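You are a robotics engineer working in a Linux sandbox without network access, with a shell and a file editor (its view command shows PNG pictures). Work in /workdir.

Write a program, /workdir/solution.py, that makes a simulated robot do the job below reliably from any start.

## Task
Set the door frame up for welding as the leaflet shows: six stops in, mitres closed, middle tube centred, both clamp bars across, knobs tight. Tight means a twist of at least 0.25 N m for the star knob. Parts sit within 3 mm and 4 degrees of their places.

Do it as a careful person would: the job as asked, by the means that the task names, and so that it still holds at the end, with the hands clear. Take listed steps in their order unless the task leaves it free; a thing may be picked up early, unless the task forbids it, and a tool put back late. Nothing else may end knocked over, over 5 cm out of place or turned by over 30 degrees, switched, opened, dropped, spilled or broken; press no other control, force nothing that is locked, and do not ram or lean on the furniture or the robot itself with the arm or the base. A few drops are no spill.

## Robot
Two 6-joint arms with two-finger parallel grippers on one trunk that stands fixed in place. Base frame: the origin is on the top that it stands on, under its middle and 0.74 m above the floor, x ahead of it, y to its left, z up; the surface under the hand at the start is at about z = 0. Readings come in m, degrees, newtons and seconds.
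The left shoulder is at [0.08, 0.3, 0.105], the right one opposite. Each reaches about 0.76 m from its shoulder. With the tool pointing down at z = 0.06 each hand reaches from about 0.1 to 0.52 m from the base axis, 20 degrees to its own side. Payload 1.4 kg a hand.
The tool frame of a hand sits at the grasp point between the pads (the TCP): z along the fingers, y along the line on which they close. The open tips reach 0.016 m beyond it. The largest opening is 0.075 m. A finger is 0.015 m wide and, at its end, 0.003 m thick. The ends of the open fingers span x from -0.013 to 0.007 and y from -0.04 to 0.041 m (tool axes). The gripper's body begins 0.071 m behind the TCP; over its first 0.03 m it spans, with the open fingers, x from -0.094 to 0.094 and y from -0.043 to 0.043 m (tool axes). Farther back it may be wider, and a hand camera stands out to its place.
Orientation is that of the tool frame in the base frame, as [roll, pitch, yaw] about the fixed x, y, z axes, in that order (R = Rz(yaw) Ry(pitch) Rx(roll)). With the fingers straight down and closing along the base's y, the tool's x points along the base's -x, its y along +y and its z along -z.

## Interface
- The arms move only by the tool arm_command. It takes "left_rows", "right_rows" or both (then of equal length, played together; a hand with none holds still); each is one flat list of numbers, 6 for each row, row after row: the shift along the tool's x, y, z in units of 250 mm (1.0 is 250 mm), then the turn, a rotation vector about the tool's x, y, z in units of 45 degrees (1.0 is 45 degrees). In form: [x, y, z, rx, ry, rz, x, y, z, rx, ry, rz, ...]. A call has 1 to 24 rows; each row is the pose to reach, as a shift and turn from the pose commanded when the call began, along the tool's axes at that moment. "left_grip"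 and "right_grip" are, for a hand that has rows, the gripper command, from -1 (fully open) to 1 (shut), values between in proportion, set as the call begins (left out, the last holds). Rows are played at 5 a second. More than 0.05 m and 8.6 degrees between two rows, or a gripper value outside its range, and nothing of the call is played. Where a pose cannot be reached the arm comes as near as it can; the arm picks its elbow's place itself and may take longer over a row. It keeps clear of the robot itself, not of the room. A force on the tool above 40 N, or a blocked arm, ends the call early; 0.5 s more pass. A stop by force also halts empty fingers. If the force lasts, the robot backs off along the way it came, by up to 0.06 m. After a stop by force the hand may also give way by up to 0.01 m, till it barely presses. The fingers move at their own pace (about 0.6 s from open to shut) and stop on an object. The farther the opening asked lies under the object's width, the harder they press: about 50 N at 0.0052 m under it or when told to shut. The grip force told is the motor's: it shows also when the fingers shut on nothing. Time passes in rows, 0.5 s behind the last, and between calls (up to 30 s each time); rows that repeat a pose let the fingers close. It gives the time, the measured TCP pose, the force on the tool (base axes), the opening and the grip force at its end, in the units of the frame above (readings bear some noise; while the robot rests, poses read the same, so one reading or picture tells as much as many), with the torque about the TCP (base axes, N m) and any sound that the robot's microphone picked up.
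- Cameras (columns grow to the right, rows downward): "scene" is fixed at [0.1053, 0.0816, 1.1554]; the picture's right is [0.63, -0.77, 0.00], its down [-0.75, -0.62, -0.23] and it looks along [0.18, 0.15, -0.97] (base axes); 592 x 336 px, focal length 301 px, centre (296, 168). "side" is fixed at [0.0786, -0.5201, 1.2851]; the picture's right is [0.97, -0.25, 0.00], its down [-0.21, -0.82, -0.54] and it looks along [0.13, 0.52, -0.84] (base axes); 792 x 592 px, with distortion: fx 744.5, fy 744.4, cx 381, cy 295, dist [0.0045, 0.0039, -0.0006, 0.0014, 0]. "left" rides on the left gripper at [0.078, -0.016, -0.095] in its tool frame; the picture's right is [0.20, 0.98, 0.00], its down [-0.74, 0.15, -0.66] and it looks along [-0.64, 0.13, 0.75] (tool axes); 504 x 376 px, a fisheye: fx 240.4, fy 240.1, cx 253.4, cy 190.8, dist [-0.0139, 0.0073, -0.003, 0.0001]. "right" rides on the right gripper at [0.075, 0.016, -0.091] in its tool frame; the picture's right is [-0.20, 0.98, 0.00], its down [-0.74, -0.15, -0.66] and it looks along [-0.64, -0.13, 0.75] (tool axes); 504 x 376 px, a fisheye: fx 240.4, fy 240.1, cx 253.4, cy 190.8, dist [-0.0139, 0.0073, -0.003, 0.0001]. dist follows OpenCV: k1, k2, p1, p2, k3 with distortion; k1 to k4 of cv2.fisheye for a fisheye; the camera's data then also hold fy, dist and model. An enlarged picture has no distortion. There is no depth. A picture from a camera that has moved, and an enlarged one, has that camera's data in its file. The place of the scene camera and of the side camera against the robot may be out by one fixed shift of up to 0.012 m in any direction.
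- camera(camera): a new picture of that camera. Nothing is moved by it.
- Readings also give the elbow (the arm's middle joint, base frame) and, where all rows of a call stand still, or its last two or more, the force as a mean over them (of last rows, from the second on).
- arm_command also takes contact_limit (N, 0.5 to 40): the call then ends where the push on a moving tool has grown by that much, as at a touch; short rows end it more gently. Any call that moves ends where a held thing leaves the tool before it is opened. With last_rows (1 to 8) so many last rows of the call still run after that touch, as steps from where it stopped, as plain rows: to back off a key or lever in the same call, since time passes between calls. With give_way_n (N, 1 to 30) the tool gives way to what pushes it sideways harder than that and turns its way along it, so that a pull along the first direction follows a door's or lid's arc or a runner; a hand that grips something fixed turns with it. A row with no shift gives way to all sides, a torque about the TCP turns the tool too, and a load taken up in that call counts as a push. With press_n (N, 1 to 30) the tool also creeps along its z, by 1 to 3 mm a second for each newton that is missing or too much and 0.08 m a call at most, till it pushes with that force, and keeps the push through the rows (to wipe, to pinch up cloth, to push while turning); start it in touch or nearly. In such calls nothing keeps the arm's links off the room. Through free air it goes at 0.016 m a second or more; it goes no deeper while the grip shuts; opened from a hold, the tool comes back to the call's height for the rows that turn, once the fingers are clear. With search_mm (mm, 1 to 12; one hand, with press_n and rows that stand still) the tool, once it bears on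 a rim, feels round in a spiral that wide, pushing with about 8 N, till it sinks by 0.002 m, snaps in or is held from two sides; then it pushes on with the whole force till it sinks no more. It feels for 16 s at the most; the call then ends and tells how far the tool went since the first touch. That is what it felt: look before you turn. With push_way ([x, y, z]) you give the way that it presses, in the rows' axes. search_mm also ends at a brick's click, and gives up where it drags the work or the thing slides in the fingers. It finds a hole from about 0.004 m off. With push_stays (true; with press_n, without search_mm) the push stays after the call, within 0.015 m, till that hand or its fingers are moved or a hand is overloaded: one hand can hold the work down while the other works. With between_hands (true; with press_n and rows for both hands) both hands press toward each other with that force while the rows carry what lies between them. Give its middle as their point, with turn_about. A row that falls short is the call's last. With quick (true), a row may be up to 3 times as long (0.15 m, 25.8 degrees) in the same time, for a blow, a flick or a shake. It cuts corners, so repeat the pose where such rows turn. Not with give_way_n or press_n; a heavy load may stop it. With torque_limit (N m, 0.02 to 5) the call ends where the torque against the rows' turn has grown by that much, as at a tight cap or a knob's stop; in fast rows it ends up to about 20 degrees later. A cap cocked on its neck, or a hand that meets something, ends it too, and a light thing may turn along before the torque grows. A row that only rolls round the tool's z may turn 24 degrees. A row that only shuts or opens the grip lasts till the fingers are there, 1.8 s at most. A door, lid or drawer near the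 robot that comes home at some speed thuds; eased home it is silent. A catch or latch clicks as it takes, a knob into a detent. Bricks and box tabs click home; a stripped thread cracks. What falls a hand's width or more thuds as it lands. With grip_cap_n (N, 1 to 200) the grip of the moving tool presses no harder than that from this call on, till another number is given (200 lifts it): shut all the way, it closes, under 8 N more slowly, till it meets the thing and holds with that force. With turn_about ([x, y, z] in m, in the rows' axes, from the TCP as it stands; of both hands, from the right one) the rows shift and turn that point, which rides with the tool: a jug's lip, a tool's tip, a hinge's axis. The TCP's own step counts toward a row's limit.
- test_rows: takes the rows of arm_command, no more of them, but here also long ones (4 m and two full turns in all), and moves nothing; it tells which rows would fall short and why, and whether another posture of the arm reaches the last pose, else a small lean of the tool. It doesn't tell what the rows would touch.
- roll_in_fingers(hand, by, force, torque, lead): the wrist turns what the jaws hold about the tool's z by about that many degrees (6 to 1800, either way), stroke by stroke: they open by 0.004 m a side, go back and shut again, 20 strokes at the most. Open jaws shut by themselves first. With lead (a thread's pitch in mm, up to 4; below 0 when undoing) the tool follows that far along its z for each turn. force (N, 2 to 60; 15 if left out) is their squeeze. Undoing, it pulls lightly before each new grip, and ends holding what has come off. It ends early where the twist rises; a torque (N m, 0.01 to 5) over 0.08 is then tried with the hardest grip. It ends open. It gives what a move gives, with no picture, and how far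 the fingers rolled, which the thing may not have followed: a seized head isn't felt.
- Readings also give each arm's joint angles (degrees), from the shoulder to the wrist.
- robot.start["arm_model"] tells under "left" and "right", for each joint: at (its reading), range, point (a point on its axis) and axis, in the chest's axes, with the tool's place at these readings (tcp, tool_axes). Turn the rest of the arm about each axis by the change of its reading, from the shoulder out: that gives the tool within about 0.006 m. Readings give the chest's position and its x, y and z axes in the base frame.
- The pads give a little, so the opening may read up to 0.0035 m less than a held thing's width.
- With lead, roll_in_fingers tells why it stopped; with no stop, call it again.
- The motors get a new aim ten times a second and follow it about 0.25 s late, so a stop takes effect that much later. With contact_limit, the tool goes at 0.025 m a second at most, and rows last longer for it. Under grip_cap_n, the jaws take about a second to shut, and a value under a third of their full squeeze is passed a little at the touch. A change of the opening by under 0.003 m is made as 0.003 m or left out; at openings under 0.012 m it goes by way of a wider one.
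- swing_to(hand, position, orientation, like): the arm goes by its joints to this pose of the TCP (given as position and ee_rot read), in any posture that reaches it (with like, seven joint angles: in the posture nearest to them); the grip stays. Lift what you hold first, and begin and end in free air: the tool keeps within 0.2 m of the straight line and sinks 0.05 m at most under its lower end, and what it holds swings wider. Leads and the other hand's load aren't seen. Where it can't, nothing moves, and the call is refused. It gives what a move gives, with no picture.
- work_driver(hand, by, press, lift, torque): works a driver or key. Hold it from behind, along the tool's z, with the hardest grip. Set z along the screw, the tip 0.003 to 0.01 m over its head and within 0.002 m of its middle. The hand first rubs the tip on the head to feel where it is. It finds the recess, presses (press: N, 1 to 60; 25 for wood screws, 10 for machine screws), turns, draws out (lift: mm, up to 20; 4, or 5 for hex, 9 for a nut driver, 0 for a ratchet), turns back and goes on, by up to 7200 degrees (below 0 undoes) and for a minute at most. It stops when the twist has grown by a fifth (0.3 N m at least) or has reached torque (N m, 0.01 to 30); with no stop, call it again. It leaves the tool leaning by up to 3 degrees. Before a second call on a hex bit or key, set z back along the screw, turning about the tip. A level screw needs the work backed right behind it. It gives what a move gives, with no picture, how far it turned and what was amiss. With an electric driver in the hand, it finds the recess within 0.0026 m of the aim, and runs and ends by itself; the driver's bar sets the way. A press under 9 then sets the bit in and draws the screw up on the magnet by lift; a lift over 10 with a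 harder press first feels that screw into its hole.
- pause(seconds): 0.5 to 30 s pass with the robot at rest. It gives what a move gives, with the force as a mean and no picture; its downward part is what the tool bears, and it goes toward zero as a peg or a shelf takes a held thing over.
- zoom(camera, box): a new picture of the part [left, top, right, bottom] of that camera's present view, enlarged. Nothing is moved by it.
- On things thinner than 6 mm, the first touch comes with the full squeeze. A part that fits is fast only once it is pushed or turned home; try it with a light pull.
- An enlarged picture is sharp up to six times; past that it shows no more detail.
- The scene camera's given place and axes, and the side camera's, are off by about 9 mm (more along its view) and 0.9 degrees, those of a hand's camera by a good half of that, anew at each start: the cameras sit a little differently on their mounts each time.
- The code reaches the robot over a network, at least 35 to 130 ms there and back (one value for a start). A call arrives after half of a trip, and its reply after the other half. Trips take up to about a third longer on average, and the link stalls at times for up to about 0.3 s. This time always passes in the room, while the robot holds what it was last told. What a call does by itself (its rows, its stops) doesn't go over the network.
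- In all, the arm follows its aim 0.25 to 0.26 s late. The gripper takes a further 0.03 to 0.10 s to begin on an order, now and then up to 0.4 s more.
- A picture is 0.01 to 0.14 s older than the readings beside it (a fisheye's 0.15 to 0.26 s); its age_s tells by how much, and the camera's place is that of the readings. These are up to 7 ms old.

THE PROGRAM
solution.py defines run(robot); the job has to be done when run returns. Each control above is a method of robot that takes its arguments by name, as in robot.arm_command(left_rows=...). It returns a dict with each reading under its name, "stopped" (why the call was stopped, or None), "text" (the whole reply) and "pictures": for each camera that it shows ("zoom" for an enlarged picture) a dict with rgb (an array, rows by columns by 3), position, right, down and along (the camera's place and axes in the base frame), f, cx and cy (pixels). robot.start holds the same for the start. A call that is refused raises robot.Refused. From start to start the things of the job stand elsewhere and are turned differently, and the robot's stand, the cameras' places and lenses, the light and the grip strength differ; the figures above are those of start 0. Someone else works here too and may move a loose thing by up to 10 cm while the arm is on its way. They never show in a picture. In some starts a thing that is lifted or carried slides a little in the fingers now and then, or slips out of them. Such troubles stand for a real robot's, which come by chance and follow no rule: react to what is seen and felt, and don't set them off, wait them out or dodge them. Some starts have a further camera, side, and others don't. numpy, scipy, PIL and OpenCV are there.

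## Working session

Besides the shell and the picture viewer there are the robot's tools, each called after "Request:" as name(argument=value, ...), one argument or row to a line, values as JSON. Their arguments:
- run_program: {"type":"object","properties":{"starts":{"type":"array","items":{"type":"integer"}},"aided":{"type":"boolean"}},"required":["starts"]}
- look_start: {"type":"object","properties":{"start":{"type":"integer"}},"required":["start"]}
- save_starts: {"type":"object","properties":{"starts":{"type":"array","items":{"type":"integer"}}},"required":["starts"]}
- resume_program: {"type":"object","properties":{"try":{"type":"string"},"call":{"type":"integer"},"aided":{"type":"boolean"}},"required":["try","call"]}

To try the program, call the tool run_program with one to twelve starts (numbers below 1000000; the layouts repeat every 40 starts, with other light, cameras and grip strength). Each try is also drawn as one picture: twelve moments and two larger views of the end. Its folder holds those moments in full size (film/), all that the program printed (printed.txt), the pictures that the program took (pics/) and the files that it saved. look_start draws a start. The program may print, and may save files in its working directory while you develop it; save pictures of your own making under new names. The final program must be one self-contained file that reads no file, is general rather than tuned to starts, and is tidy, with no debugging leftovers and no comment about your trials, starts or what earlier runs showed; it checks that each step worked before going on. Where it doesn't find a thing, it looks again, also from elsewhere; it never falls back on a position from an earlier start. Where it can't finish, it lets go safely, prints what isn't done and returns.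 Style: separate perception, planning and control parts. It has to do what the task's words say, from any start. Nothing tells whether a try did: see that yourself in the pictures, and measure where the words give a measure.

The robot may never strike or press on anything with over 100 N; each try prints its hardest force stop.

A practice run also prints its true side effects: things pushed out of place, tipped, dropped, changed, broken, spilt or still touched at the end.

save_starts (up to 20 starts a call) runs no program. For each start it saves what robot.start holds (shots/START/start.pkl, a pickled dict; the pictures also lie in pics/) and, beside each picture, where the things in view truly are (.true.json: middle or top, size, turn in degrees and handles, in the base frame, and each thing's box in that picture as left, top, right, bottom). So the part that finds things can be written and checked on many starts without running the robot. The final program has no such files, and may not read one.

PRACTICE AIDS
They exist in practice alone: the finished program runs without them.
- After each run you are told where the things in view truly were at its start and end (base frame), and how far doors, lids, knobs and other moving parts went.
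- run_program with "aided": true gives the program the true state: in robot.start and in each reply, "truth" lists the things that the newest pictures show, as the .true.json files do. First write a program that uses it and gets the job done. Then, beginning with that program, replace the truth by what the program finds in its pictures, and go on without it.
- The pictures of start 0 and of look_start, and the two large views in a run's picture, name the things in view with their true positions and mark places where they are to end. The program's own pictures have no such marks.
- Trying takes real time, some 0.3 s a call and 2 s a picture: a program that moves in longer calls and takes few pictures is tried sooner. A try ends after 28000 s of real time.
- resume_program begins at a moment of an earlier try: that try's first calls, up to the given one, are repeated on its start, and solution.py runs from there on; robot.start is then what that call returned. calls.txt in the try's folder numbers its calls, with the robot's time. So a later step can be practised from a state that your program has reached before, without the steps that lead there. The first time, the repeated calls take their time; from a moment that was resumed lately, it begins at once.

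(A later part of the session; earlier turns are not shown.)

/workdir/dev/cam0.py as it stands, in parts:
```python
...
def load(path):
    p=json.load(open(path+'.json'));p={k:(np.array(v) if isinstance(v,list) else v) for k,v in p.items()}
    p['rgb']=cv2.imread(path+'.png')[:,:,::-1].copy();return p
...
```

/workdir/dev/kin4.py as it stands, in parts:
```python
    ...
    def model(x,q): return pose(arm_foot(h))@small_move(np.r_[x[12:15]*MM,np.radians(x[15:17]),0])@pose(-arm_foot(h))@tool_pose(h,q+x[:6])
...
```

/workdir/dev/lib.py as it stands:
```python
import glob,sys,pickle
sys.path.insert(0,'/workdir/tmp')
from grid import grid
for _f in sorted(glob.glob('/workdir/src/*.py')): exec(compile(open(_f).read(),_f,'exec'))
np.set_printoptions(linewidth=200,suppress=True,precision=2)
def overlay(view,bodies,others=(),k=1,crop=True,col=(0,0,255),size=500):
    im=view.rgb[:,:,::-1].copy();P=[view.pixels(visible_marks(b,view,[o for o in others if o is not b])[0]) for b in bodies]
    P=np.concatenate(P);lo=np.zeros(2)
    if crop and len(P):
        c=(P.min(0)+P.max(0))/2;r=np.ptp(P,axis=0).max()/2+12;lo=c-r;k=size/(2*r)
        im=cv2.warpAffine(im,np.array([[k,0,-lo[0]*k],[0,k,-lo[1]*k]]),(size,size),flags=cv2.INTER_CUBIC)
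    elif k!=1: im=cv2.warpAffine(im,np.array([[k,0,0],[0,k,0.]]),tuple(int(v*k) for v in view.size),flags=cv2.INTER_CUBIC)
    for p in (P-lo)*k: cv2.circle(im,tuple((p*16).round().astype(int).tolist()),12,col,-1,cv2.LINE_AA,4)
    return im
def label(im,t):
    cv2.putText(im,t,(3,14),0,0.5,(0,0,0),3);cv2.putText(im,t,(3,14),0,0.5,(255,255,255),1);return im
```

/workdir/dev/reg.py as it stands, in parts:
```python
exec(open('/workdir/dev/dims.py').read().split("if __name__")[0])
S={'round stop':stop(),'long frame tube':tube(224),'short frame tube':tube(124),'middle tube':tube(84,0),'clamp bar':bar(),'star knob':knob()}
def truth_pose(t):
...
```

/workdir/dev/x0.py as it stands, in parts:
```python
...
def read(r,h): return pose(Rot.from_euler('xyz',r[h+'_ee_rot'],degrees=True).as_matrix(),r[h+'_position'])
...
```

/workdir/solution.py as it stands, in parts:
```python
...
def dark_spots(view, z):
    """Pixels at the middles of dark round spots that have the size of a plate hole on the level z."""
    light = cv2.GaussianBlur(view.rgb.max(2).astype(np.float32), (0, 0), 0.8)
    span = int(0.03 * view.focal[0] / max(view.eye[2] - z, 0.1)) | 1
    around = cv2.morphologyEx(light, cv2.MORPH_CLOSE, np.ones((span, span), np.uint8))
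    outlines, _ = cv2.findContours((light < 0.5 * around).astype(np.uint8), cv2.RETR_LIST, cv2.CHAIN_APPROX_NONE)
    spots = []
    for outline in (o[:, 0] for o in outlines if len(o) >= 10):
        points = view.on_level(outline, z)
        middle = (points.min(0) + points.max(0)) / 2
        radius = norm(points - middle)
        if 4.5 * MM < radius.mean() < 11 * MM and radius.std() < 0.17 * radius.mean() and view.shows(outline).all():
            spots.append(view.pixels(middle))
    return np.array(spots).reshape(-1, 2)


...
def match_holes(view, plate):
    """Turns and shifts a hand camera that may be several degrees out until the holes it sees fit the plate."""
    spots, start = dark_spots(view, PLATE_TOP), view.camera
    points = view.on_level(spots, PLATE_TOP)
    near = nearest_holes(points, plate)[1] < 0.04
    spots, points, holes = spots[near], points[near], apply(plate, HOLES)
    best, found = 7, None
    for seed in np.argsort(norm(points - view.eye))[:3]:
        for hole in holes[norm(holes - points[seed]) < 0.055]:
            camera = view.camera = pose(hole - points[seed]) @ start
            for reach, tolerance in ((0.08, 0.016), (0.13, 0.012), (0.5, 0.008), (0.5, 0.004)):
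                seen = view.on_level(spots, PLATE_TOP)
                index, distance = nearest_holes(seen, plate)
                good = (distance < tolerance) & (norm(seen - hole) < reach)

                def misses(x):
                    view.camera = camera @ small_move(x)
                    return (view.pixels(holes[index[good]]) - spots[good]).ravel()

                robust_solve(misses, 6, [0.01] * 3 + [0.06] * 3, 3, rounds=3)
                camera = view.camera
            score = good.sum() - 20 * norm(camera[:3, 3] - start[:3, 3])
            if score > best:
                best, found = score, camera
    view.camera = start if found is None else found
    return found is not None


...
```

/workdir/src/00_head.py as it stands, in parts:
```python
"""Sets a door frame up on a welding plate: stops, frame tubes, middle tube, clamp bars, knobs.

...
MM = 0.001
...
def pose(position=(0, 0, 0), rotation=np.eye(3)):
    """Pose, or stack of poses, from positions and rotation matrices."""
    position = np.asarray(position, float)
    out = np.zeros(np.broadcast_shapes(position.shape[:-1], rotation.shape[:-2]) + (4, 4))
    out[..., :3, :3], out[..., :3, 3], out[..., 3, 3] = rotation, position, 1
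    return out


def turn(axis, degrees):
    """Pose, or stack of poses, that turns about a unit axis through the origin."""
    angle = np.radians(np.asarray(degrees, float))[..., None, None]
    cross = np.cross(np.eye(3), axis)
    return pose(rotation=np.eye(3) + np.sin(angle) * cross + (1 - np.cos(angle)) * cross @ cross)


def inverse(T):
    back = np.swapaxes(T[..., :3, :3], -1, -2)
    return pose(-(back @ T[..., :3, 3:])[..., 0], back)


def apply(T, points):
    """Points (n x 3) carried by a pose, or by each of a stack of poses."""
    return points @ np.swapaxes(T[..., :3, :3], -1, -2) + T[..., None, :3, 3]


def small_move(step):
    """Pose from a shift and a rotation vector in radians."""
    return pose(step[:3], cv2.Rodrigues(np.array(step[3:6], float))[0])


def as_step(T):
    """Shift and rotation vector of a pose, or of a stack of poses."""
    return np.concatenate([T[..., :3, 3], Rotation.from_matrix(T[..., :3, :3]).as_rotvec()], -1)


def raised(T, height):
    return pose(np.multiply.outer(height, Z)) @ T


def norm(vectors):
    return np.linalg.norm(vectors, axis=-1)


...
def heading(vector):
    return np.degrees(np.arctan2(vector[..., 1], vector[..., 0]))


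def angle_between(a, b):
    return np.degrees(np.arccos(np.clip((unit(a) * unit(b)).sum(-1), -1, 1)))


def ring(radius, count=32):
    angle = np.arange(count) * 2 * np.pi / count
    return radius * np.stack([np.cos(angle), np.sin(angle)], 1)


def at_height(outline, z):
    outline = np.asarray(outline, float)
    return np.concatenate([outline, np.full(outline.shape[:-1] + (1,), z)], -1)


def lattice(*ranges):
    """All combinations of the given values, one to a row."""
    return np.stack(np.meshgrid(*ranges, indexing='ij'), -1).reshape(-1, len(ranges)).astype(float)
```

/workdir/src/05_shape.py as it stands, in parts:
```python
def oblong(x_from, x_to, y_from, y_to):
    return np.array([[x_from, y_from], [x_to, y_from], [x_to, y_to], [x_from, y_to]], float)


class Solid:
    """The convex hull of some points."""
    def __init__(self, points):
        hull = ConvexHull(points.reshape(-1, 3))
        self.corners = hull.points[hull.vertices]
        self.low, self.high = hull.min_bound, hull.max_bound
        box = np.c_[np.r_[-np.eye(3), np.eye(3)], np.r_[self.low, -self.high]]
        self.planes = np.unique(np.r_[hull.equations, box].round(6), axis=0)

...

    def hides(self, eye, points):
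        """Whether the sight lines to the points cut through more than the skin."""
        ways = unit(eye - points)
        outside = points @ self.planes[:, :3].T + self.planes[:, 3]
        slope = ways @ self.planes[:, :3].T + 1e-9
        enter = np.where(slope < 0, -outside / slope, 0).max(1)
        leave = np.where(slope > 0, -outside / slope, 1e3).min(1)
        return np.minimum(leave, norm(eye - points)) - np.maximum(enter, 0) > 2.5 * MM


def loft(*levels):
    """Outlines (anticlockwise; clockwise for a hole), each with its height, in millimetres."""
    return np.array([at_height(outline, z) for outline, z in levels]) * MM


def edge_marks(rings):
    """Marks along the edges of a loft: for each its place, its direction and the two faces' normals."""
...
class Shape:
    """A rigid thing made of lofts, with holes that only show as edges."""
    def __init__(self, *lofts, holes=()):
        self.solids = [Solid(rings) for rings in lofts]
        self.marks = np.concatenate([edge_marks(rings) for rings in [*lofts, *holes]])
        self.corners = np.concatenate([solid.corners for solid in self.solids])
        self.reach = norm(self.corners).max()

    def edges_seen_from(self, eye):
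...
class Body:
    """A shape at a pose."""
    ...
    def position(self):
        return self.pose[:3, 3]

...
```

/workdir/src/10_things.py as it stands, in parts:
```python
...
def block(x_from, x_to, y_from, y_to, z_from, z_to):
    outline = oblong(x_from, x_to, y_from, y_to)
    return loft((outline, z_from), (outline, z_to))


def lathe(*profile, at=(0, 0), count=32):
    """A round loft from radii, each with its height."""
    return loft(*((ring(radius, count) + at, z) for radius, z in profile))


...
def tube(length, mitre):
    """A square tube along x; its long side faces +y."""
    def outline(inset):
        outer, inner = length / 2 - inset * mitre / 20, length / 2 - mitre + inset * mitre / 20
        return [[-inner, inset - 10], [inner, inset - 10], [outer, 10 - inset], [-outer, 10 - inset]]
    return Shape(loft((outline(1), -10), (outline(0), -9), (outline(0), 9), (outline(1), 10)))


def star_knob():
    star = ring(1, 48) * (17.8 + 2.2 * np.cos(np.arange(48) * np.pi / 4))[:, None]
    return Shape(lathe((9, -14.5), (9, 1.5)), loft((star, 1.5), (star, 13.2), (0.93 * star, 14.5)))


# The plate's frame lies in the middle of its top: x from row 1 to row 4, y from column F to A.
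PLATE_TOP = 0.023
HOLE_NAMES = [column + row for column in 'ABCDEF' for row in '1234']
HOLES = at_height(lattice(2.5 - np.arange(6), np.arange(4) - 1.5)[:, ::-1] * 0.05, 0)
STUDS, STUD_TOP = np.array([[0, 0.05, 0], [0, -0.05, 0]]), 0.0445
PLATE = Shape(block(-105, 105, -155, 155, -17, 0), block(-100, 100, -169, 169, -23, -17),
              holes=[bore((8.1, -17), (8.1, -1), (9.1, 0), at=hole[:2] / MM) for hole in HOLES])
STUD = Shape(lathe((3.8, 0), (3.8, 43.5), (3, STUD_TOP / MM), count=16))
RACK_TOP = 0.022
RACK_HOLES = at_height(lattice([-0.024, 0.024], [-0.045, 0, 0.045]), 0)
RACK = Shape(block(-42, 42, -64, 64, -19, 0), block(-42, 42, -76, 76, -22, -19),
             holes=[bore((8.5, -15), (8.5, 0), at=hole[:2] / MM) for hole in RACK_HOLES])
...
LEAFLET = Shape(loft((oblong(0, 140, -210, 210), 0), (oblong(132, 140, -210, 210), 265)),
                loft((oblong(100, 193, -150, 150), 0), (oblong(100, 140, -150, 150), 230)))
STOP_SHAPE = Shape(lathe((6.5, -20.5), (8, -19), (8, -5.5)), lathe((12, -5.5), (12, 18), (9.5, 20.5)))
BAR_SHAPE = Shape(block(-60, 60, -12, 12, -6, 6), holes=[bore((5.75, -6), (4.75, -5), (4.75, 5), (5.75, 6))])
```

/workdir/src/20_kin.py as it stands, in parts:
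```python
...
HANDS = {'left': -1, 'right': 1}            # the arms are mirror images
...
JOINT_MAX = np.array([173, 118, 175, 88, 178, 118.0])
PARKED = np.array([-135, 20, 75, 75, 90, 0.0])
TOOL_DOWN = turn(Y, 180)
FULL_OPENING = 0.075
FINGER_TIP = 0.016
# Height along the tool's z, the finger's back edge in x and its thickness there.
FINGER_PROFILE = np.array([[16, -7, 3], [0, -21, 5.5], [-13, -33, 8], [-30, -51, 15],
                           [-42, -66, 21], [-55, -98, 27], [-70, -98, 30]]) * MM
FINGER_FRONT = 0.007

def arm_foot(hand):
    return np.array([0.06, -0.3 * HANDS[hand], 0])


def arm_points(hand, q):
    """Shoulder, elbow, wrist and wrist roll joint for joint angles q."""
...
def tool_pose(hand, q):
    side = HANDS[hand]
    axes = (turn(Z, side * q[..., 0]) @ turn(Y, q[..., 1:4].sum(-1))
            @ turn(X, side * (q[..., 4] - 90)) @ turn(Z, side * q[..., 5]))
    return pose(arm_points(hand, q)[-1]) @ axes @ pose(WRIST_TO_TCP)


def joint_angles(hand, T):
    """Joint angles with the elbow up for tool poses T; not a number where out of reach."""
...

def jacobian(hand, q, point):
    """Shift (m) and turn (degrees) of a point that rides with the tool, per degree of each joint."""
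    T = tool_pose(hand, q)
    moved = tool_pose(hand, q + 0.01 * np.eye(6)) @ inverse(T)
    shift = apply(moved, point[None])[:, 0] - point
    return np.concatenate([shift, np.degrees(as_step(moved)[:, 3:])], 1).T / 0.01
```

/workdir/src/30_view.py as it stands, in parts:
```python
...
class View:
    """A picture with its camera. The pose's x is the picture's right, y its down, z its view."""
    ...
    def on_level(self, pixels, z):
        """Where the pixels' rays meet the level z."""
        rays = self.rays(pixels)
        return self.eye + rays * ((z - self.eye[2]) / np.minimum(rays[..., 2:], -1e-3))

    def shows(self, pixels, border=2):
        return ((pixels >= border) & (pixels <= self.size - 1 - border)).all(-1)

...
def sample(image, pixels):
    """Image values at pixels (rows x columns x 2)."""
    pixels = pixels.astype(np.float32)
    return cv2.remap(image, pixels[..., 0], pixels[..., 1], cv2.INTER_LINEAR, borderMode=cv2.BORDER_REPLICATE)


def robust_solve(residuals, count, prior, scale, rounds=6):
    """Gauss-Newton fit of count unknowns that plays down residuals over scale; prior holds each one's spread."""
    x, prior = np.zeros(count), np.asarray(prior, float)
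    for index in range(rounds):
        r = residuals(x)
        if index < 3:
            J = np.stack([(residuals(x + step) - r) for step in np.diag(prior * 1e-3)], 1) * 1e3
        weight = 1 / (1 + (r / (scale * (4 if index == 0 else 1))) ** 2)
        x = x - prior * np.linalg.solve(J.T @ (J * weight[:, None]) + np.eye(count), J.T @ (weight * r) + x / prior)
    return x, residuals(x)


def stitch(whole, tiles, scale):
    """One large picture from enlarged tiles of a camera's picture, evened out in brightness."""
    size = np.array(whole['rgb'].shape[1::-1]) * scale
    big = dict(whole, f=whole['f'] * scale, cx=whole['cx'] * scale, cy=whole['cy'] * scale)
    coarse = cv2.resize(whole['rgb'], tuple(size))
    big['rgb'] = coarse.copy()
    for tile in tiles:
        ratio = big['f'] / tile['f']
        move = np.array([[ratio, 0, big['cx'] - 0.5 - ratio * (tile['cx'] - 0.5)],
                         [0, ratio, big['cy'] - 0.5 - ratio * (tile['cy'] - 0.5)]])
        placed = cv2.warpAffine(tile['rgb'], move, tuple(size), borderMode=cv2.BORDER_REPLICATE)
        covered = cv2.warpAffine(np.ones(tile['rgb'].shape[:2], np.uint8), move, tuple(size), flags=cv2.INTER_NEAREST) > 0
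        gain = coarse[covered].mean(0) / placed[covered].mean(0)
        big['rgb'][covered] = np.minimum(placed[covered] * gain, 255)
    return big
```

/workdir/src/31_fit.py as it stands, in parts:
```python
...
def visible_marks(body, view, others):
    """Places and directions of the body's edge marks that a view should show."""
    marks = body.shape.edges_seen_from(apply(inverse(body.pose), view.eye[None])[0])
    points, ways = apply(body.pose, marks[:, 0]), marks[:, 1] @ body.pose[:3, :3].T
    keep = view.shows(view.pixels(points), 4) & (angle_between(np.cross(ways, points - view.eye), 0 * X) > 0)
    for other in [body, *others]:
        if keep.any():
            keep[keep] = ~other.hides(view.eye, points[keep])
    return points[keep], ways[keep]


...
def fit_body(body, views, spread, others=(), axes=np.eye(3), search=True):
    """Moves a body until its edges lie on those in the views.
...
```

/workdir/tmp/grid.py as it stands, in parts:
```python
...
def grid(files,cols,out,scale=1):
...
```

```bash
cd /workdir && cat >> src/10_things.py <<'EOF'
def spins(count):
    return turn(Z, np.arange(count) * 360 / count)


def resting(shape, tilt):
    """The pose of a shape that rests on the level 0 with a given tilt."""
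    return raised(tilt, -apply(tilt, shape.corners)[:, 2].min())


class Kind:
    """What is known of one kind of loose part. Its frame lies in its middle, z up as it is used.

    patch   length and width of its coloured patch seen from above
    rests   the ways it can lie, each with the turns to try when it is looked for; the usual way first
    twins   turns that leave its look the same
    grasps  poses of the tool in its frame, with the jaws' width and the cost of each
    """
    PAD = 8 * MM    # from the TCP on to the middle of the pads' ends

    def __init__(self, name, shape, colour, patch, rests, twins, sides, leans, backs, alongs=(0,), height=0):
        self.name, self.shape, self.colour, self.patch = name, shape, colour, np.array(patch) * MM
        self.rests = [(resting(shape, tilt), np.array(turns)) for tilt, turns in rests]
        self.twins = spins(twins)
        side, lean, back, along = lattice(range(len(sides)), leans, backs, alongs).T
        yaw, width = np.array(sides, float)[side.astype(int)].T
        self.grasps = (pose(np.c_[along, 0 * along, height + 0 * along] * MM) @ turn(Z, yaw) @ TOOL_DOWN
                       @ turn(Y, lean) @ pose(-np.outer(self.PAD + back * MM, Z)))
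        self.widths = width * MM
        self.costs = (along / 30) ** 2 + 0.1 * (back - min(backs)) + 0.1 * (width - width.min())


UPRIGHT, ALL_ROUND = np.eye(4), range(0, 360, 30)
BOTH_WAYS, LEANS = ((0, 20), (180, 20)), (-30, -20, -10, 0, 10, 20, 30, 38, 45)
MITRED_RESTS = ((UPRIGHT, (0, 180)), (turn(X, -90), (0,)), (turn(X, 90), (0,)))
STOP = Kind('stop', STOP_SHAPE, 'brass', (24, 24),
            ((UPRIGHT, (0,)), (turn(Y, 90), ALL_ROUND), (turn(Y, 180), (0,))),
            24, ((0, 24),), range(-180, 180, 5), (0, 3), height=6.5)
LONG_TUBE = Kind('long tube', tube(224, 20), 'steel', (204, 20), MITRED_RESTS,
                 1, BOTH_WAYS, LEANS, (1, 5), (-40, -20, 0, 20, 40))
SHORT_TUBE = Kind('short tube', tube(124, 20), 'steel', (104, 20), MITRED_RESTS,
                  1, BOTH_WAYS, LEANS, (1, 5), (-24, -12, 0, 12, 24))
MIDDLE_TUBE = Kind('middle tube', tube(84, 0), 'steel', (84, 20), ((UPRIGHT, (0,)),),
                   2, BOTH_WAYS[:1], LEANS, (1, 5), (-20, -10, 0, 10, 20))
BAR = Kind('clamp bar', BAR_SHAPE, 'red', (120, 24), ((UPRIGHT, (0,)), (turn(X, 90), (0,))),
           2, ((0, 24),), LEANS, (4.5, 7.5), (-45, -30, -15, 0, 15, 30, 45))
KNOB = Kind('star knob', star_knob(), 'dark', (34, 34),
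            ((UPRIGHT, (0, 20, 40)), (turn(Y, 61) @ turn(Z, 30), ALL_ROUND), (turn(Y, 180), (0, 20, 40))),
            6, ((0, 36), (30, 40)), range(-180, 180, 10), (0, 3), height=8)


def seat(x, y, z, yaw=0):
    return pose(np.array([x, y, z]) * MM) @ turn(Z, yaw)


# The leaflet's steps in their order: each kind with its seats in the plate's frame.
STEPS = (
    (STOP, {name: pose(HOLES[HOLE_NAMES.index(name)] + 5.5 * MM * Z) for name in ('B1', 'E1', 'F2', 'A3', 'B4', 'E4')}),
    (LONG_TUBE, {'row 4': seat(52.5, 0, 10, -90), 'row 1': seat(-52.5, 0, 10, 90)}),
    (SHORT_TUBE, {'column A': seat(0, 102, 10), 'column F': seat(0, -102, 10, 180)}),
    (MIDDLE_TUBE, {'the middle': seat(0, 0, 10)}),
    (BAR, {'the left stud': seat(0, 50, 26), 'the right stud': seat(0, -50, 26)}),
    (KNOB, {'the left stud': seat(0, 50, 46.5), 'the right stud': seat(0, -50, 46.5)}),
)


EOF
python3 - <<'EOF'
s=open('/workdir/src/10_things.py').read()
s=s.replace("def spins(count):","TOOL_DOWN = turn(Y, 180)\n\n\ndef spins(count):",1)
open('/workdir/src/10_things.py','w').write(s)
s=open('/workdir/src/20_kin.py').read()
s=s.replace("TOOL_DOWN = turn(Y, 180)\n","").replace("[-135, 20, 75, 75, 90, 0.0]","[-135, 10, 78, 80, 90, 0.0]")
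i=s.index("def jacobian")
s=s[:i]+'''@functools.lru_cache(maxsize=64)
def hand_shape(hand, opening):
    """The fingers at an opening in whole millimetres, the gripper's body and the camera, in the tool frame."""
    half, side = opening / 2, 16 * HANDS[hand]
    finger = loft(*((oblong(back, FINGER_FRONT, half, half + thickness), z) for z, back, thickness in FINGER_PROFILE))
    fingers = [part[i:i + 2] for part in (finger, finger * [1, -1, 1]) for i in range(len(finger) - 1)]
    return Shape(*fingers, block(-98, 7, -half - 30, half + 30, -71, -65), block(-95, 5, -47, 47, -92, -71),
                 lathe((31, -200), (31, -92), at=(-44, 0), count=12), block(0, 72, -12, 12, -128, -104),
                 block(68, 104, side - 18, side + 18, -127, -91))


class ArmModel:
    """Where an arm and its camera truly are at given joint readings."""

    def __init__(self, hand, mount):
        self.hand = hand
        self.zero = np.zeros(6)         # true minus read joint angles
        self.foot = np.eye(4)           # how far the arm as a whole is out
        self.mount = mount              # the camera in the tool frame
        self.fix = np.eye(4)            # a correction from sight that holds for nearby postures

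    def tool(self, q):
        return self.fix @ self.foot @ tool_pose(self.hand, q + self.zero)

    def solve(self, tool):
        return joint_angles(self.hand, inverse(self.fix @ self.foot) @ tool) - self.zero

    def links(self, q):
        """Points along the middle of the arm from the elbow on."""
        _, elbow, wrist, roll = arm_points(self.hand, q + self.zero)
        line = np.concatenate([np.linspace(elbow, wrist, 7, axis=-2), np.linspace(wrist, roll, 3, axis=-2)], -2)
        return apply(self.foot, line)

    def jacobian(self, q, point):
        """Shift (m) and turn (degrees) of a point that rides with the tool, per degree of each joint."""
        moved = self.tool(q + 0.01 * np.eye(6)) @ inverse(self.tool(q))
        shift = apply(moved, point[None])[:, 0] - point
        return np.concatenate([shift, np.degrees(as_step(moved)[:, 3:])], 1).T / 0.01

    def trunk(self, q=None):
        """The arm's base, and with joint angles its links, as a body."""
        lofts = [block(-36, 36, -100, 100, 0, 6), lathe((45, 0), (50, 150), count=12)]
        if q is not None:
            joints = np.array(arm_points(self.hand, q)) - arm_foot(self.hand)
            ball = lathe((35, -45), (52, 0), (35, 45), count=8)
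            lofts += [np.concatenate([one + ball, other + ball]) for one, other in zip(joints, joints[1:])]
        return Body(Shape(*lofts), pose(arm_foot(self.hand)))


POLE = Body(Shape(lathe((52, 0), (52, 40), count=12), lathe((35, 40), (35, 600), count=12)), np.eye(4))


'''
s=s.replace("""FINGER_PROFILE = np.array([[16, -7, 3], [0, -21, 5.5], [-13, -33, 8], [-30, -51, 15],
                           [-42, -66, 21], [-55, -98, 27], [-70, -98, 30]]) * MM
FINGER_FRONT = 0.007""","""FINGER_PROFILE = ((-66, -98, 30), (-55, -98, 27), (-42, -66, 21), (-13, -33, 8), (16, -7, 3))
FINGER_FRONT = 7""").replace("FINGER_TIP = 0.016\n","").replace("# Height along the tool's z, the finger's back edge in x and its thickness there.","# In millimetres: a height along the tool's z, the finger's back edge in x and its thickness there.")
open('/workdir/src/20_kin.py','w').write(s)
s=open('/workdir/src/05_shape.py').read()
s=s.replace("""        self.solids = [Solid(rings) for rings in lofts]
        self.marks = np.concatenate([edge_marks(rings) for rings in [*lofts, *holes]])
        self.corners = np.concatenate([solid.corners for solid in self.solids])
        self.reach = norm(self.corners).max()
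""","""        self.solids, self.lofts = [Solid(rings) for rings in lofts], [*lofts, *holes]
        self.corners = np.concatenate([solid.corners for solid in self.solids])
        self.reach = norm(self.corners).max()

    @functools.cached_property
    def marks(self):
        return np.concatenate([edge_marks(rings) for rings in self.lofts])

    @functools.cached_property
    def skin(self):
        \"\"\"Points all over the surface, about 6 mm apart.\"\"\"
        points = [self.corners]
        for triangle in np.concatenate([solid.triangles for solid in self.solids]):
            count = int(norm(triangle - np.roll(triangle, 1, 0)).max() / (4 * MM)) + 1
            shares = lattice(range(count + 1), range(count + 1)) / count
            shares = shares[shares.sum(1) <= 1]
            points.append(triangle[0] + shares @ (triangle[1:] - triangle[0]))
        points = np.concatenate(points)
        return np.r_[self.corners, points[np.unique((points / (6 * MM)).round(), axis=0, return_index=True)[1]]]
""").replace("self.corners = hull.points[hull.vertices]","self.corners, self.triangles = hull.points[hull.vertices], hull.points[hull.simplices]")
open('/workdir/src/05_shape.py','w').write(s)
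EOF
cat > src/25_world.py <<'EOF'
# ======================================================================================
# Model of the workplace
# ======================================================================================

class Part(Body):
    """A loose part; seat names its place on the plate once it is there."""

    def __init__(self, kind, at):
        super().__init__(kind.shape, at)
        self.kind, self.seat = kind, None


class World:
    """What has been found on the table so far."""

    def __init__(self, plate):
        self.plate = Body(PLATE, plate)
        self.rack, self.leaflet, self.wall = None, None, None
        self.table = plate[:2, 3] + oblong(-0.25, 0.25, -0.45, 0.45)    # an outline
        self.parts = []

    @property
    def studs(self):
        return [Body(STUD, self.plate.pose @ pose(at)) for at in STUDS]

    def bodies(self, without=None):
        known = [self.plate, *self.studs, self.rack, self.leaflet, self.wall, POLE, *self.parts]
        return [body for body in known if body is not None and body is not without]

    def level_under(self, point):
        """Height of the table, the plate or the rack at a point."""
        tops = [body.position[2] for body in (self.plate, self.rack)
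                if body is not None and body.distance(at_height([point[:2]], body.position[2] - MM), MM)[0] < 0]
        return max(tops, default=0.0)

    def room_on_table(self, point):
        return cv2.pointPolygonTest(self.table.astype(np.float32), (float(point[0]), float(point[1])), True)


def clearance(points, bodies, limit=0.02):
    """How far points lie from the nearest body, up to a limit."""
    flat = points.reshape(-1, 3)
    low, high, out = flat.min(0) - limit, flat.max(0) + limit, np.full(len(flat), limit)
    for body in bodies:
        corners = body.corners
        if (corners.max(0) > low).all() and (corners.min(0) < high).all():
            out = np.minimum(out, body.distance(flat, limit))
    return out.reshape(points.shape[:-1])


EOF
cat > src/32_plate.py <<'EOF'
# ---- the plate and the rack

def dark_spots(view, z):
    """Pixels at the middles of dark round spots that have the size of a plate hole on the level z."""
    light = cv2.GaussianBlur(view.rgb.max(2).astype(np.float32), (0, 0), 0.8)
    span = int(0.03 * view.focal[0] / max(view.eye[2] - z, 0.1)) | 1
    around = cv2.morphologyEx(light, cv2.MORPH_CLOSE, np.ones((span, span), np.uint8))
    outlines, _ = cv2.findContours((light < 0.55 * around).astype(np.uint8), cv2.RETR_LIST, cv2.CHAIN_APPROX_NONE)
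    spots = []
    for outline in (o[:, 0] for o in outlines if len(o) >= 10):
        points = view.on_level(outline, z)
        middle = (points.min(0) + points.max(0)) / 2
        radius = norm(points - middle)
        if 4.5 * MM < radius.mean() < 11 * MM and radius.std() < 0.17 * radius.mean() and view.shows(outline).all():
            spots.append(view.pixels(middle))
    return np.array(spots).reshape(-1, 2)


def nearest(points, holes):
    distance = norm(points[:, None, :2] - holes[:, :2])
    return distance.argmin(1), distance.min(1)


def find_holes(points, holes):
    """The pose at which most of a pattern of holes falls on the points, or None. Its x points away from the robot."""
    gaps, best, found = points[:, None] - points, 0.6 * len(holes), None
    for i, j in np.argwhere(abs(norm(gaps) - norm(holes[1] - holes[0])) < 2.5 * MM)[:60]:
        for quarter in (0, 90):
            yaw = (heading(gaps[i, j]) + quarter + 90) % 180 - 90
            for place in pose(points[i]) @ turn(Z, yaw) @ pose(-holes):
                score = np.maximum(1 - (nearest(apply(place, holes), points)[1] / (9 * MM)) ** 4, 0).sum()
                if score > best:
                    best, found = score, place
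    return found


def find_drilled(view, shape, holes, level, others=()):
    """The plate or the rack, found by its holes and fitted by its edges; None if it does not show."""
    points = view.on_level(dark_spots(view, level), level)
    place = find_holes(points[clearance(points - MM * Z, others) > 0] if len(points) else points, holes)
    if place is None:
        return None
    place, share = fit_body(Body(shape, place), [view], [3 * MM, 3 * MM, 0, 0, 0, 1.5], others)
    return Body(shape, place) if share > 0.35 else None


def align_on_plate(views, world, shift, swing, others=(), search=False):
    """Corrects the views' common camera by the plate's edges. Returns the correction and the share of edges found."""
    place, share = fit_body(world.plate, views, [shift] * 3 + [swing] * 3,
                            [*world.bodies(world.plate), *others], search=search)
    fix = world.plate.pose @ inverse(place)
    for view in views:
        view.camera = fix @ view.camera
    return fix, share


def match_holes(view, plate):
    """Turns and shifts a hand camera that may be several degrees out until the holes it sees fit the plate."""
    spots, start, holes = dark_spots(view, PLATE_TOP), view.camera, apply(plate, HOLES)
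    points = view.on_level(spots, PLATE_TOP)
    near = nearest(points, holes)[1] < 0.04
    spots, points = spots[near], points[near]
    best, found = 7, None
    for seed in np.argsort(norm(points - view.eye))[:3]:
        for hole in holes[norm(holes - points[seed]) < 0.055]:
            camera = view.camera = pose(hole - points[seed]) @ start
            for reach, tolerance in ((0.08, 0.016), (0.13, 0.012), (0.5, 0.008), (0.5, 0.004)):
                seen = view.on_level(spots, PLATE_TOP)
                index, distance = nearest(seen, holes)
                good = (distance < tolerance) & (norm(seen - hole) < reach)

                def misses(x):
                    view.camera = camera @ small_move(x)
                    return (view.pixels(holes[index[good]]) - spots[good]).ravel()

                robust_solve(misses, [0.01] * 3 + [0.06] * 3, 3, rounds=3)
                camera = view.camera
            score = good.sum() - 20 * norm(camera[:3, 3] - start[:3, 3])
            if score > best:
                best, found = score, camera
    view.camera = start if found is None else found
    return found is not None


def calibrate(model, sightings, rest):
    """Fits an arm's joint zeros, its foot and its camera's mount to where its camera was seen to be.

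    A sighting holds joint angles and the camera's pose. The TCP is taken to be nearly
    as read at the joint angles rest. Returns the usual miss, in spreads.
    """
    q, cameras = map(np.array, zip(*sightings))
    mount = model.mount

    def misses(x):
        model.zero, model.foot, model.mount = x[:6], pose(x[6:9]), mount @ small_move(x[9:])
        errors = as_step(inverse(model.tool(q) @ model.mount) @ cameras) / np.repeat([0.8 * MM, np.radians(0.2)], 3)
        return np.r_[errors.ravel(), (model.tool(rest) - tool_pose(model.hand, rest))[:3, 3] / 0.015]

    spread = [1, 0.7, 0.8, 2.5, 2, 2] + [0.015] * 3 + [3.5 * MM] * 3 + [np.radians(0.4)] * 3
    return np.median(abs(robust_solve(misses, spread, 2.5, rounds=12)))


EOF
python3 - <<'EOF'
s=open('/workdir/src/30_view.py').read()
i=s.index("def robust_solve");j=s.index("def stitch")
s=s[:i]+'''def robust_solve(misses, spread, scale, rounds):
    """Gauss-Newton fit of unknowns with given spreads that plays down misses over scale.

    The function misses sets the unknowns as it goes. Returns its last result.
    """
    spread = np.asarray(spread, float)
    x, left = np.zeros(len(spread)), misses(0 * spread)
    for index in range(rounds):
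        if index < 4:
            J = np.stack([misses(x + step) - left for step in np.diag(spread * 1e-3)], 1) * 1e3
        weight = 1 / (1 + (left / (scale * (20 if index == 0 else 1))) ** 2)
        x = x - spread * np.linalg.solve(J.T @ (J * weight[:, None]) + np.eye(len(x)), J.T @ (weight * left) + x / spread)
        left = misses(x)
    return left


'''+s[j:]
open('/workdir/src/30_view.py','w').write(s)
s=open('/workdir/src/31_fit.py').read()
s=s.replace(" & (angle_between(np.cross(ways, points - view.eye), 0 * X) > 0)","")
s=s.replace("""        if keep.any():
""","""        if keep.any() and other.may_hide(view.eye, body):
""")
open('/workdir/src/31_fit.py','w').write(s)
s=open('/workdir/src/05_shape.py').read()
s=s.replace("""    def hides(self, eye, points):
        local""","""    def may_hide(self, eye, other):
        line = other.position - eye
        closest = eye + line * np.clip((self.position - eye) @ line / (line @ line), 0, 1)
        return norm(closest - self.position) < self.shape.reach + other.shape.reach

    def hides(self, eye, points):
        local""")
open('/workdir/src/05_shape.py','w').write(s)
EOF
cat > src/34_survey.py <<'EOF'
# ---- finding things on the table

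def ramp(values, start, end):
    return np.clip((values - start) / (end - start), 0, 1).astype(np.float32)


class TableMap:
    """A view laid flat on a level just over the table, with its colours told apart against the wood's."""
    CELL, LEVEL = 2 * MM, 0.02
    LOW, HIGH = np.array([-0.1, -1.05]), np.array([0.95, 1.05])

    def __init__(self, view, table):
        self.view = view
        xs, ys = (np.arange(low, high, self.CELL) for low, high in zip(self.LOW, self.HIGH))
        self.points = at_height(lattice(xs, ys), self.LEVEL).reshape(len(xs), len(ys), 3)
        pixels = view.pixels(self.points)
        self.seen = view.shows(pixels) & (angle_between(view.eye - self.points, Z) < 65)
        tone = np.log(sample(cv2.GaussianBlur(view.rgb.astype(np.float32), (0, 0), 0.8), pixels) + 8)
        tone = tone @ np.array([[1, 0, 1 / 3], [-1, 1, 1 / 3], [0, -1, 1 / 3]], np.float32)
        self.on_table = self.inside(table) & self.seen
        usual = np.median(tone[self.on_table], 0) if self.on_table.any() else 0
        self.red, self.yellow, self.light = np.moveaxis(tone - usual, -1, 0)
        self.wood = self.seen & (abs(self.red) < 0.07) & (abs(self.yellow) < 0.1)

    def inside(self, outline):
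        cells = np.clip((outline[:, :2] - self.LOW) / self.CELL, -1e4, 1e4)[:, ::-1].round().astype(np.int32)
        return cv2.fillConvexPoly(np.zeros(self.seen.shape, np.uint8), cv2.convexHull(cells), 1) > 0

    def covered_by(self, bodies):
        """The cells that show the bodies."""
        eye, covered = self.view.eye, np.zeros_like(self.seen)
        for body in bodies:
            for solid in body.shape.solids:
                rays = apply(body.pose, solid.corners) - eye
                covered |= self.inside(eye + rays * (self.LEVEL - eye[2]) / np.minimum(rays[:, 2:], -0.02))
        return covered

    def colour(self, name, plate):
        """How much each cell has of a colour. Steel and dark things on the plate show only by their brightness."""
        if name == 'brass':
            return ramp(self.yellow, 0.08, 0.22)
        if name == 'red':
            return ramp(self.red, 0.15, 0.3)
        grey, on_plate = ramp(self.yellow, -0.08, -0.17) * ramp(self.red, 0.05, -0.03), self.covered_by([plate])
        lighter = self.light - (np.median(self.light[on_plate & self.seen]) if (on_plate & self.seen).any() else 0)
        if name == 'steel':
            return grey * np.where(on_plate, ramp(lighter, 0.05, 0.25), ramp(self.light, -0.45, -0.15))
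        return grey * np.where(on_plate, ramp(lighter, -0.08, -0.25), ramp(self.light, 0.05, -0.15))

    def match(self, values, patches, yaws):
        """Correlates cell values with weighted oblongs at several yaws. Returns the best score and yaw of each cell."""
        half = int(max(abs(outline).max() for outline, _ in patches) * 1.1 / self.CELL) + 12
        scores = np.full(values.shape, -1, np.float32)
        best = np.zeros_like(scores)
        for yaw in yaws:
            kernel = np.zeros((2 * half + 1, 2 * half + 1), np.float32)
            for outline, weight in patches:
                corners = (apply(turn(Z, yaw), at_height(outline, 0))[:, 1::-1] / self.CELL + half) * 16
                patch = cv2.fillConvexPoly(0 * kernel, corners.round().astype(np.int32), 1, shift=4)
                kernel += weight * patch / patch.sum()
            score = cv2.filter2D(values, -1, kernel, borderType=cv2.BORDER_CONSTANT)
            best, scores = np.where(score > scores, yaw, best), np.maximum(score, scores)
        return scores, best


def find_table(flat, plate):
    """The outline of the wood round the plate."""
    wood = cv2.morphologyEx(flat.wood.astype(np.uint8), cv2.MORPH_OPEN, np.ones((9, 9), np.uint8))
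    _, labels = cv2.connectedComponents(wood)
    near = (norm(flat.points - plate.position) < 0.35) & (wood > 0)
    cells = np.isin(labels, np.flatnonzero(np.bincount(labels[near]) > 1000))
    points = flat.view.on_level(flat.view.pixels(flat.points[cells]), 0)
    return cv2.convexHull(points[:, :2].astype(np.float32))[:, 0].astype(float)


def find_leaflet(flat, world):
    """The leaflet, by the lower edge of its board on the wood; None if it does not show."""
    paper = np.where(flat.covered_by(world.bodies()) | ~flat.seen, 0.3, ~flat.wood).astype(np.float32)
    patches = [(oblong(5, 45, -200, 200), 1), (oblong(-30, -15, -200, 200), -0.4),
               (oblong(-15, 10, 220, 240), -0.3), (oblong(-15, 10, -240, -220), -0.3)]
    scores, yaws = flat.match(paper, [(outline * MM, weight) for outline, weight in patches], np.arange(-40, 41, 2.5))
    cell = np.unravel_index((scores * flat.on_table * (flat.points[..., 0] > 0.3)).argmax(), scores.shape)
    leaflet = Body(LEAFLET, pose(at_height(flat.points[cell][:2], 0)) @ turn(Z, yaws[cell]))
    leaflet.pose, _ = fit_body(leaflet, [flat.view], [8 * MM, 8 * MM, 0, 0, 0, 1.5], world.bodies())
    return leaflet if scores[cell] > 0.55 else None


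def identify(kind, views, point, yaw, world, others):
    """Tries each way that a part may lie at a point seen in the views. Returns the best part and its share of edges."""
    eye, level = views[0].eye, world.level_under(point)
    best, found = 0, (None, 0)
    for index, (rest, turns) in enumerate(kind.rests):
        spot = eye + (point - eye) * (level + rest[2, 3] + 6 * MM - eye[2]) / (point[2] - eye[2])
        for extra in turns:
            part = Part(kind, pose([spot[0], spot[1], level]) @ turn(Z, yaw + extra) @ rest)
            swing = 10 if len(turns) > 2 else 2.5 * (kind is not STOP)
            part.pose, share = fit_body(part, views, [4 * MM, 4 * MM, 0.5 * MM, 0, 0, swing], others)
            if share - 0.08 * bool(index) > best:
                best, found = share - 0.08 * bool(index), (part, share)
    return found


def find_parts(flat, world, kind, count, others):
    """Up to count parts of a kind that are not yet in the world, the surest first."""
    free = flat.on_table & ~flat.covered_by([*others, *world.bodies(world.plate)])
    values = flat.colour(kind.colour, world.plate) * free
    x, y = kind.patch / 2 - MM
    gap, rim = (12 * MM if x > y else 5 * MM), 5 * MM
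    patches = [(oblong(-x, x, -y, y), 1), (oblong(x + gap, x + gap + rim, -y, y), -0.35),
               (oblong(-x - gap - rim, -x - gap, -y, y), -0.35),
               (oblong(-x, x, y + rim, y + 2 * rim), -0.25), (oblong(-x, x, -y - 2 * rim, -y - rim), -0.25)]
    scores, yaws = flat.match(values, patches, np.arange(0, 180, 4) if x > y else (0, 45))
    found = []
    for _ in range(count + 3):
        cell = np.unravel_index(scores.argmax(), scores.shape)
        if scores[cell] < 0.25:
            break
        part, share = identify(kind, [flat.view], flat.points[cell], yaws[cell], world, [*others, *world.bodies()])
        if share > 0.45:
            found.append((share + scores[cell], part))
        around = oblong(-x - 2 * y, x + 2 * y, -2 * y, 2 * y) if x > y else ring(2 * y)
        scores[flat.inside(apply(pose(flat.points[cell]) @ turn(Z, yaws[cell]), at_height(around, 0)))] = 0
    return [part for _, part in sorted(found, key=lambda entry: -entry[0])[:count]]


EOF
mv src/50_control.py dev/old_control.py
cat > dev/tsurvey.py <<'EOF'
exec(open('/workdir/dev/lib.py').read())
import time
NAMES={'round stop':STOP,'long frame tube':LONG_TUBE,'short frame tube':SHORT_TUBE,'middle tube':MIDDLE_TUBE,'clamp bar':BAR,'star knob':KNOB}
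ims=[]
for f in sorted(glob.glob('/workdir/runs/01[23]_*/d.pkl')):
    D=pickle.load(open(f,'rb'));v=View(stitch(*D['scene'],3));t0=time.time()
    w=World(find_drilled(v,PLATE,HOLES,PLATE_TOP).pose)
    fix,s=align_on_plate([v],w,.01,.6,search=True)
    w.rack=find_drilled(v,RACK,RACK_HOLES,RACK_TOP,[w.plate])
    flat=TableMap(v,w.table);w.table=find_table(flat,w.plate);flat=TableMap(v,w.table);w.leaflet=find_leaflet(flat,w)
    arms=[ArmModel(h,None).trunk(np.array([-135,20,75,75,90,0.])) for h in HANDS];t1=time.time()
    for kind,seats in STEPS: w.parts+=find_parts(flat,w,kind,len(seats),arms)
    T=[t for t in D['truth2'] if t['name'] in NAMES];A=[];B=[]
    for t in T:
        c=[p for p in w.parts if p.kind is NAMES[t['name']] and norm(p.position[:2]-t['centre'][:2])<.04]
        if not c: print('missing',t);continue
        p=min(c,key=lambda p:norm(p.position[:2]-t['centre'][:2]));A.append(p.position);B.append(t['centre'])
        if abs(p.position[2]-t['centre'][2])>.003: print('wrong rest',t)
    A=np.array(A)[:,:2]@[1,1j];B=np.array(B)[:,:2]@[1,1j];r=((B-B.mean())*(A-A.mean()).conj()).sum();r/=abs(r);e=abs((A-A.mean())*r+B.mean()-B)*1e3
    print(f[-13:-6],len(w.parts),'share %.2f'%s,'rack',w.rack and (inverse(w.plate.pose)@w.rack.pose)[:2,3]*1e3,'err',np.median(e).round(1),e.max().round(1),'t %.1f %.1f'%(t1-t0,time.time()-t1))
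    im=overlay(v,[b for b in w.bodies() if b is not POLE],crop=False);cv2.polylines(im,[v.pixels(at_height(w.table,0)).astype(np.int32)],True,(255,0,0),2);ims.append(im)
grid(ims,2,'/workdir/tmp/a.png',.5)
EOF
python3 dev/tsurvey.py
```

```text
_start1 15 share 0.95 rack [ -55.41 -288.85] err 0.5 1.0 t 1.9 9.2
start28 15 share 0.95 rack [ -55.48 -289.93] err 0.9 1.9 t 1.6 9.3
start10 15 share 0.97 rack [ -56.01 -289.13] err 0.6 1.4 t 1.7 10.2
wrong rest {'name': 'round stop', 'centre': [0.134, -0.192, 0.012], 'size': [0.024, 0.024, 0.041], 'yaw': -62.0, 'tilt': 90, 'foot_top_z': [-0.002, 0.026]}
start12 15 share 0.98 rack [ -56.   -289.88] err 0.7 6.3 t 1.7 9.8
start13 15 share 0.97 rack [ -55.98 -289.38] err 0.6 1.0 t 1.9 9.4
start25 15 share 0.95 rack [ -55.39 -288.81] err 0.6 1.6 t 1.7 9.8
_start5 15 share 0.97 rack [ -55.88 -290.41] err 0.5 1.1 t 1.7 7.7
_start9 15 share 0.96 rack [ -55.47 -290.85] err 1.1 1.7 t 1.4 7.7
```

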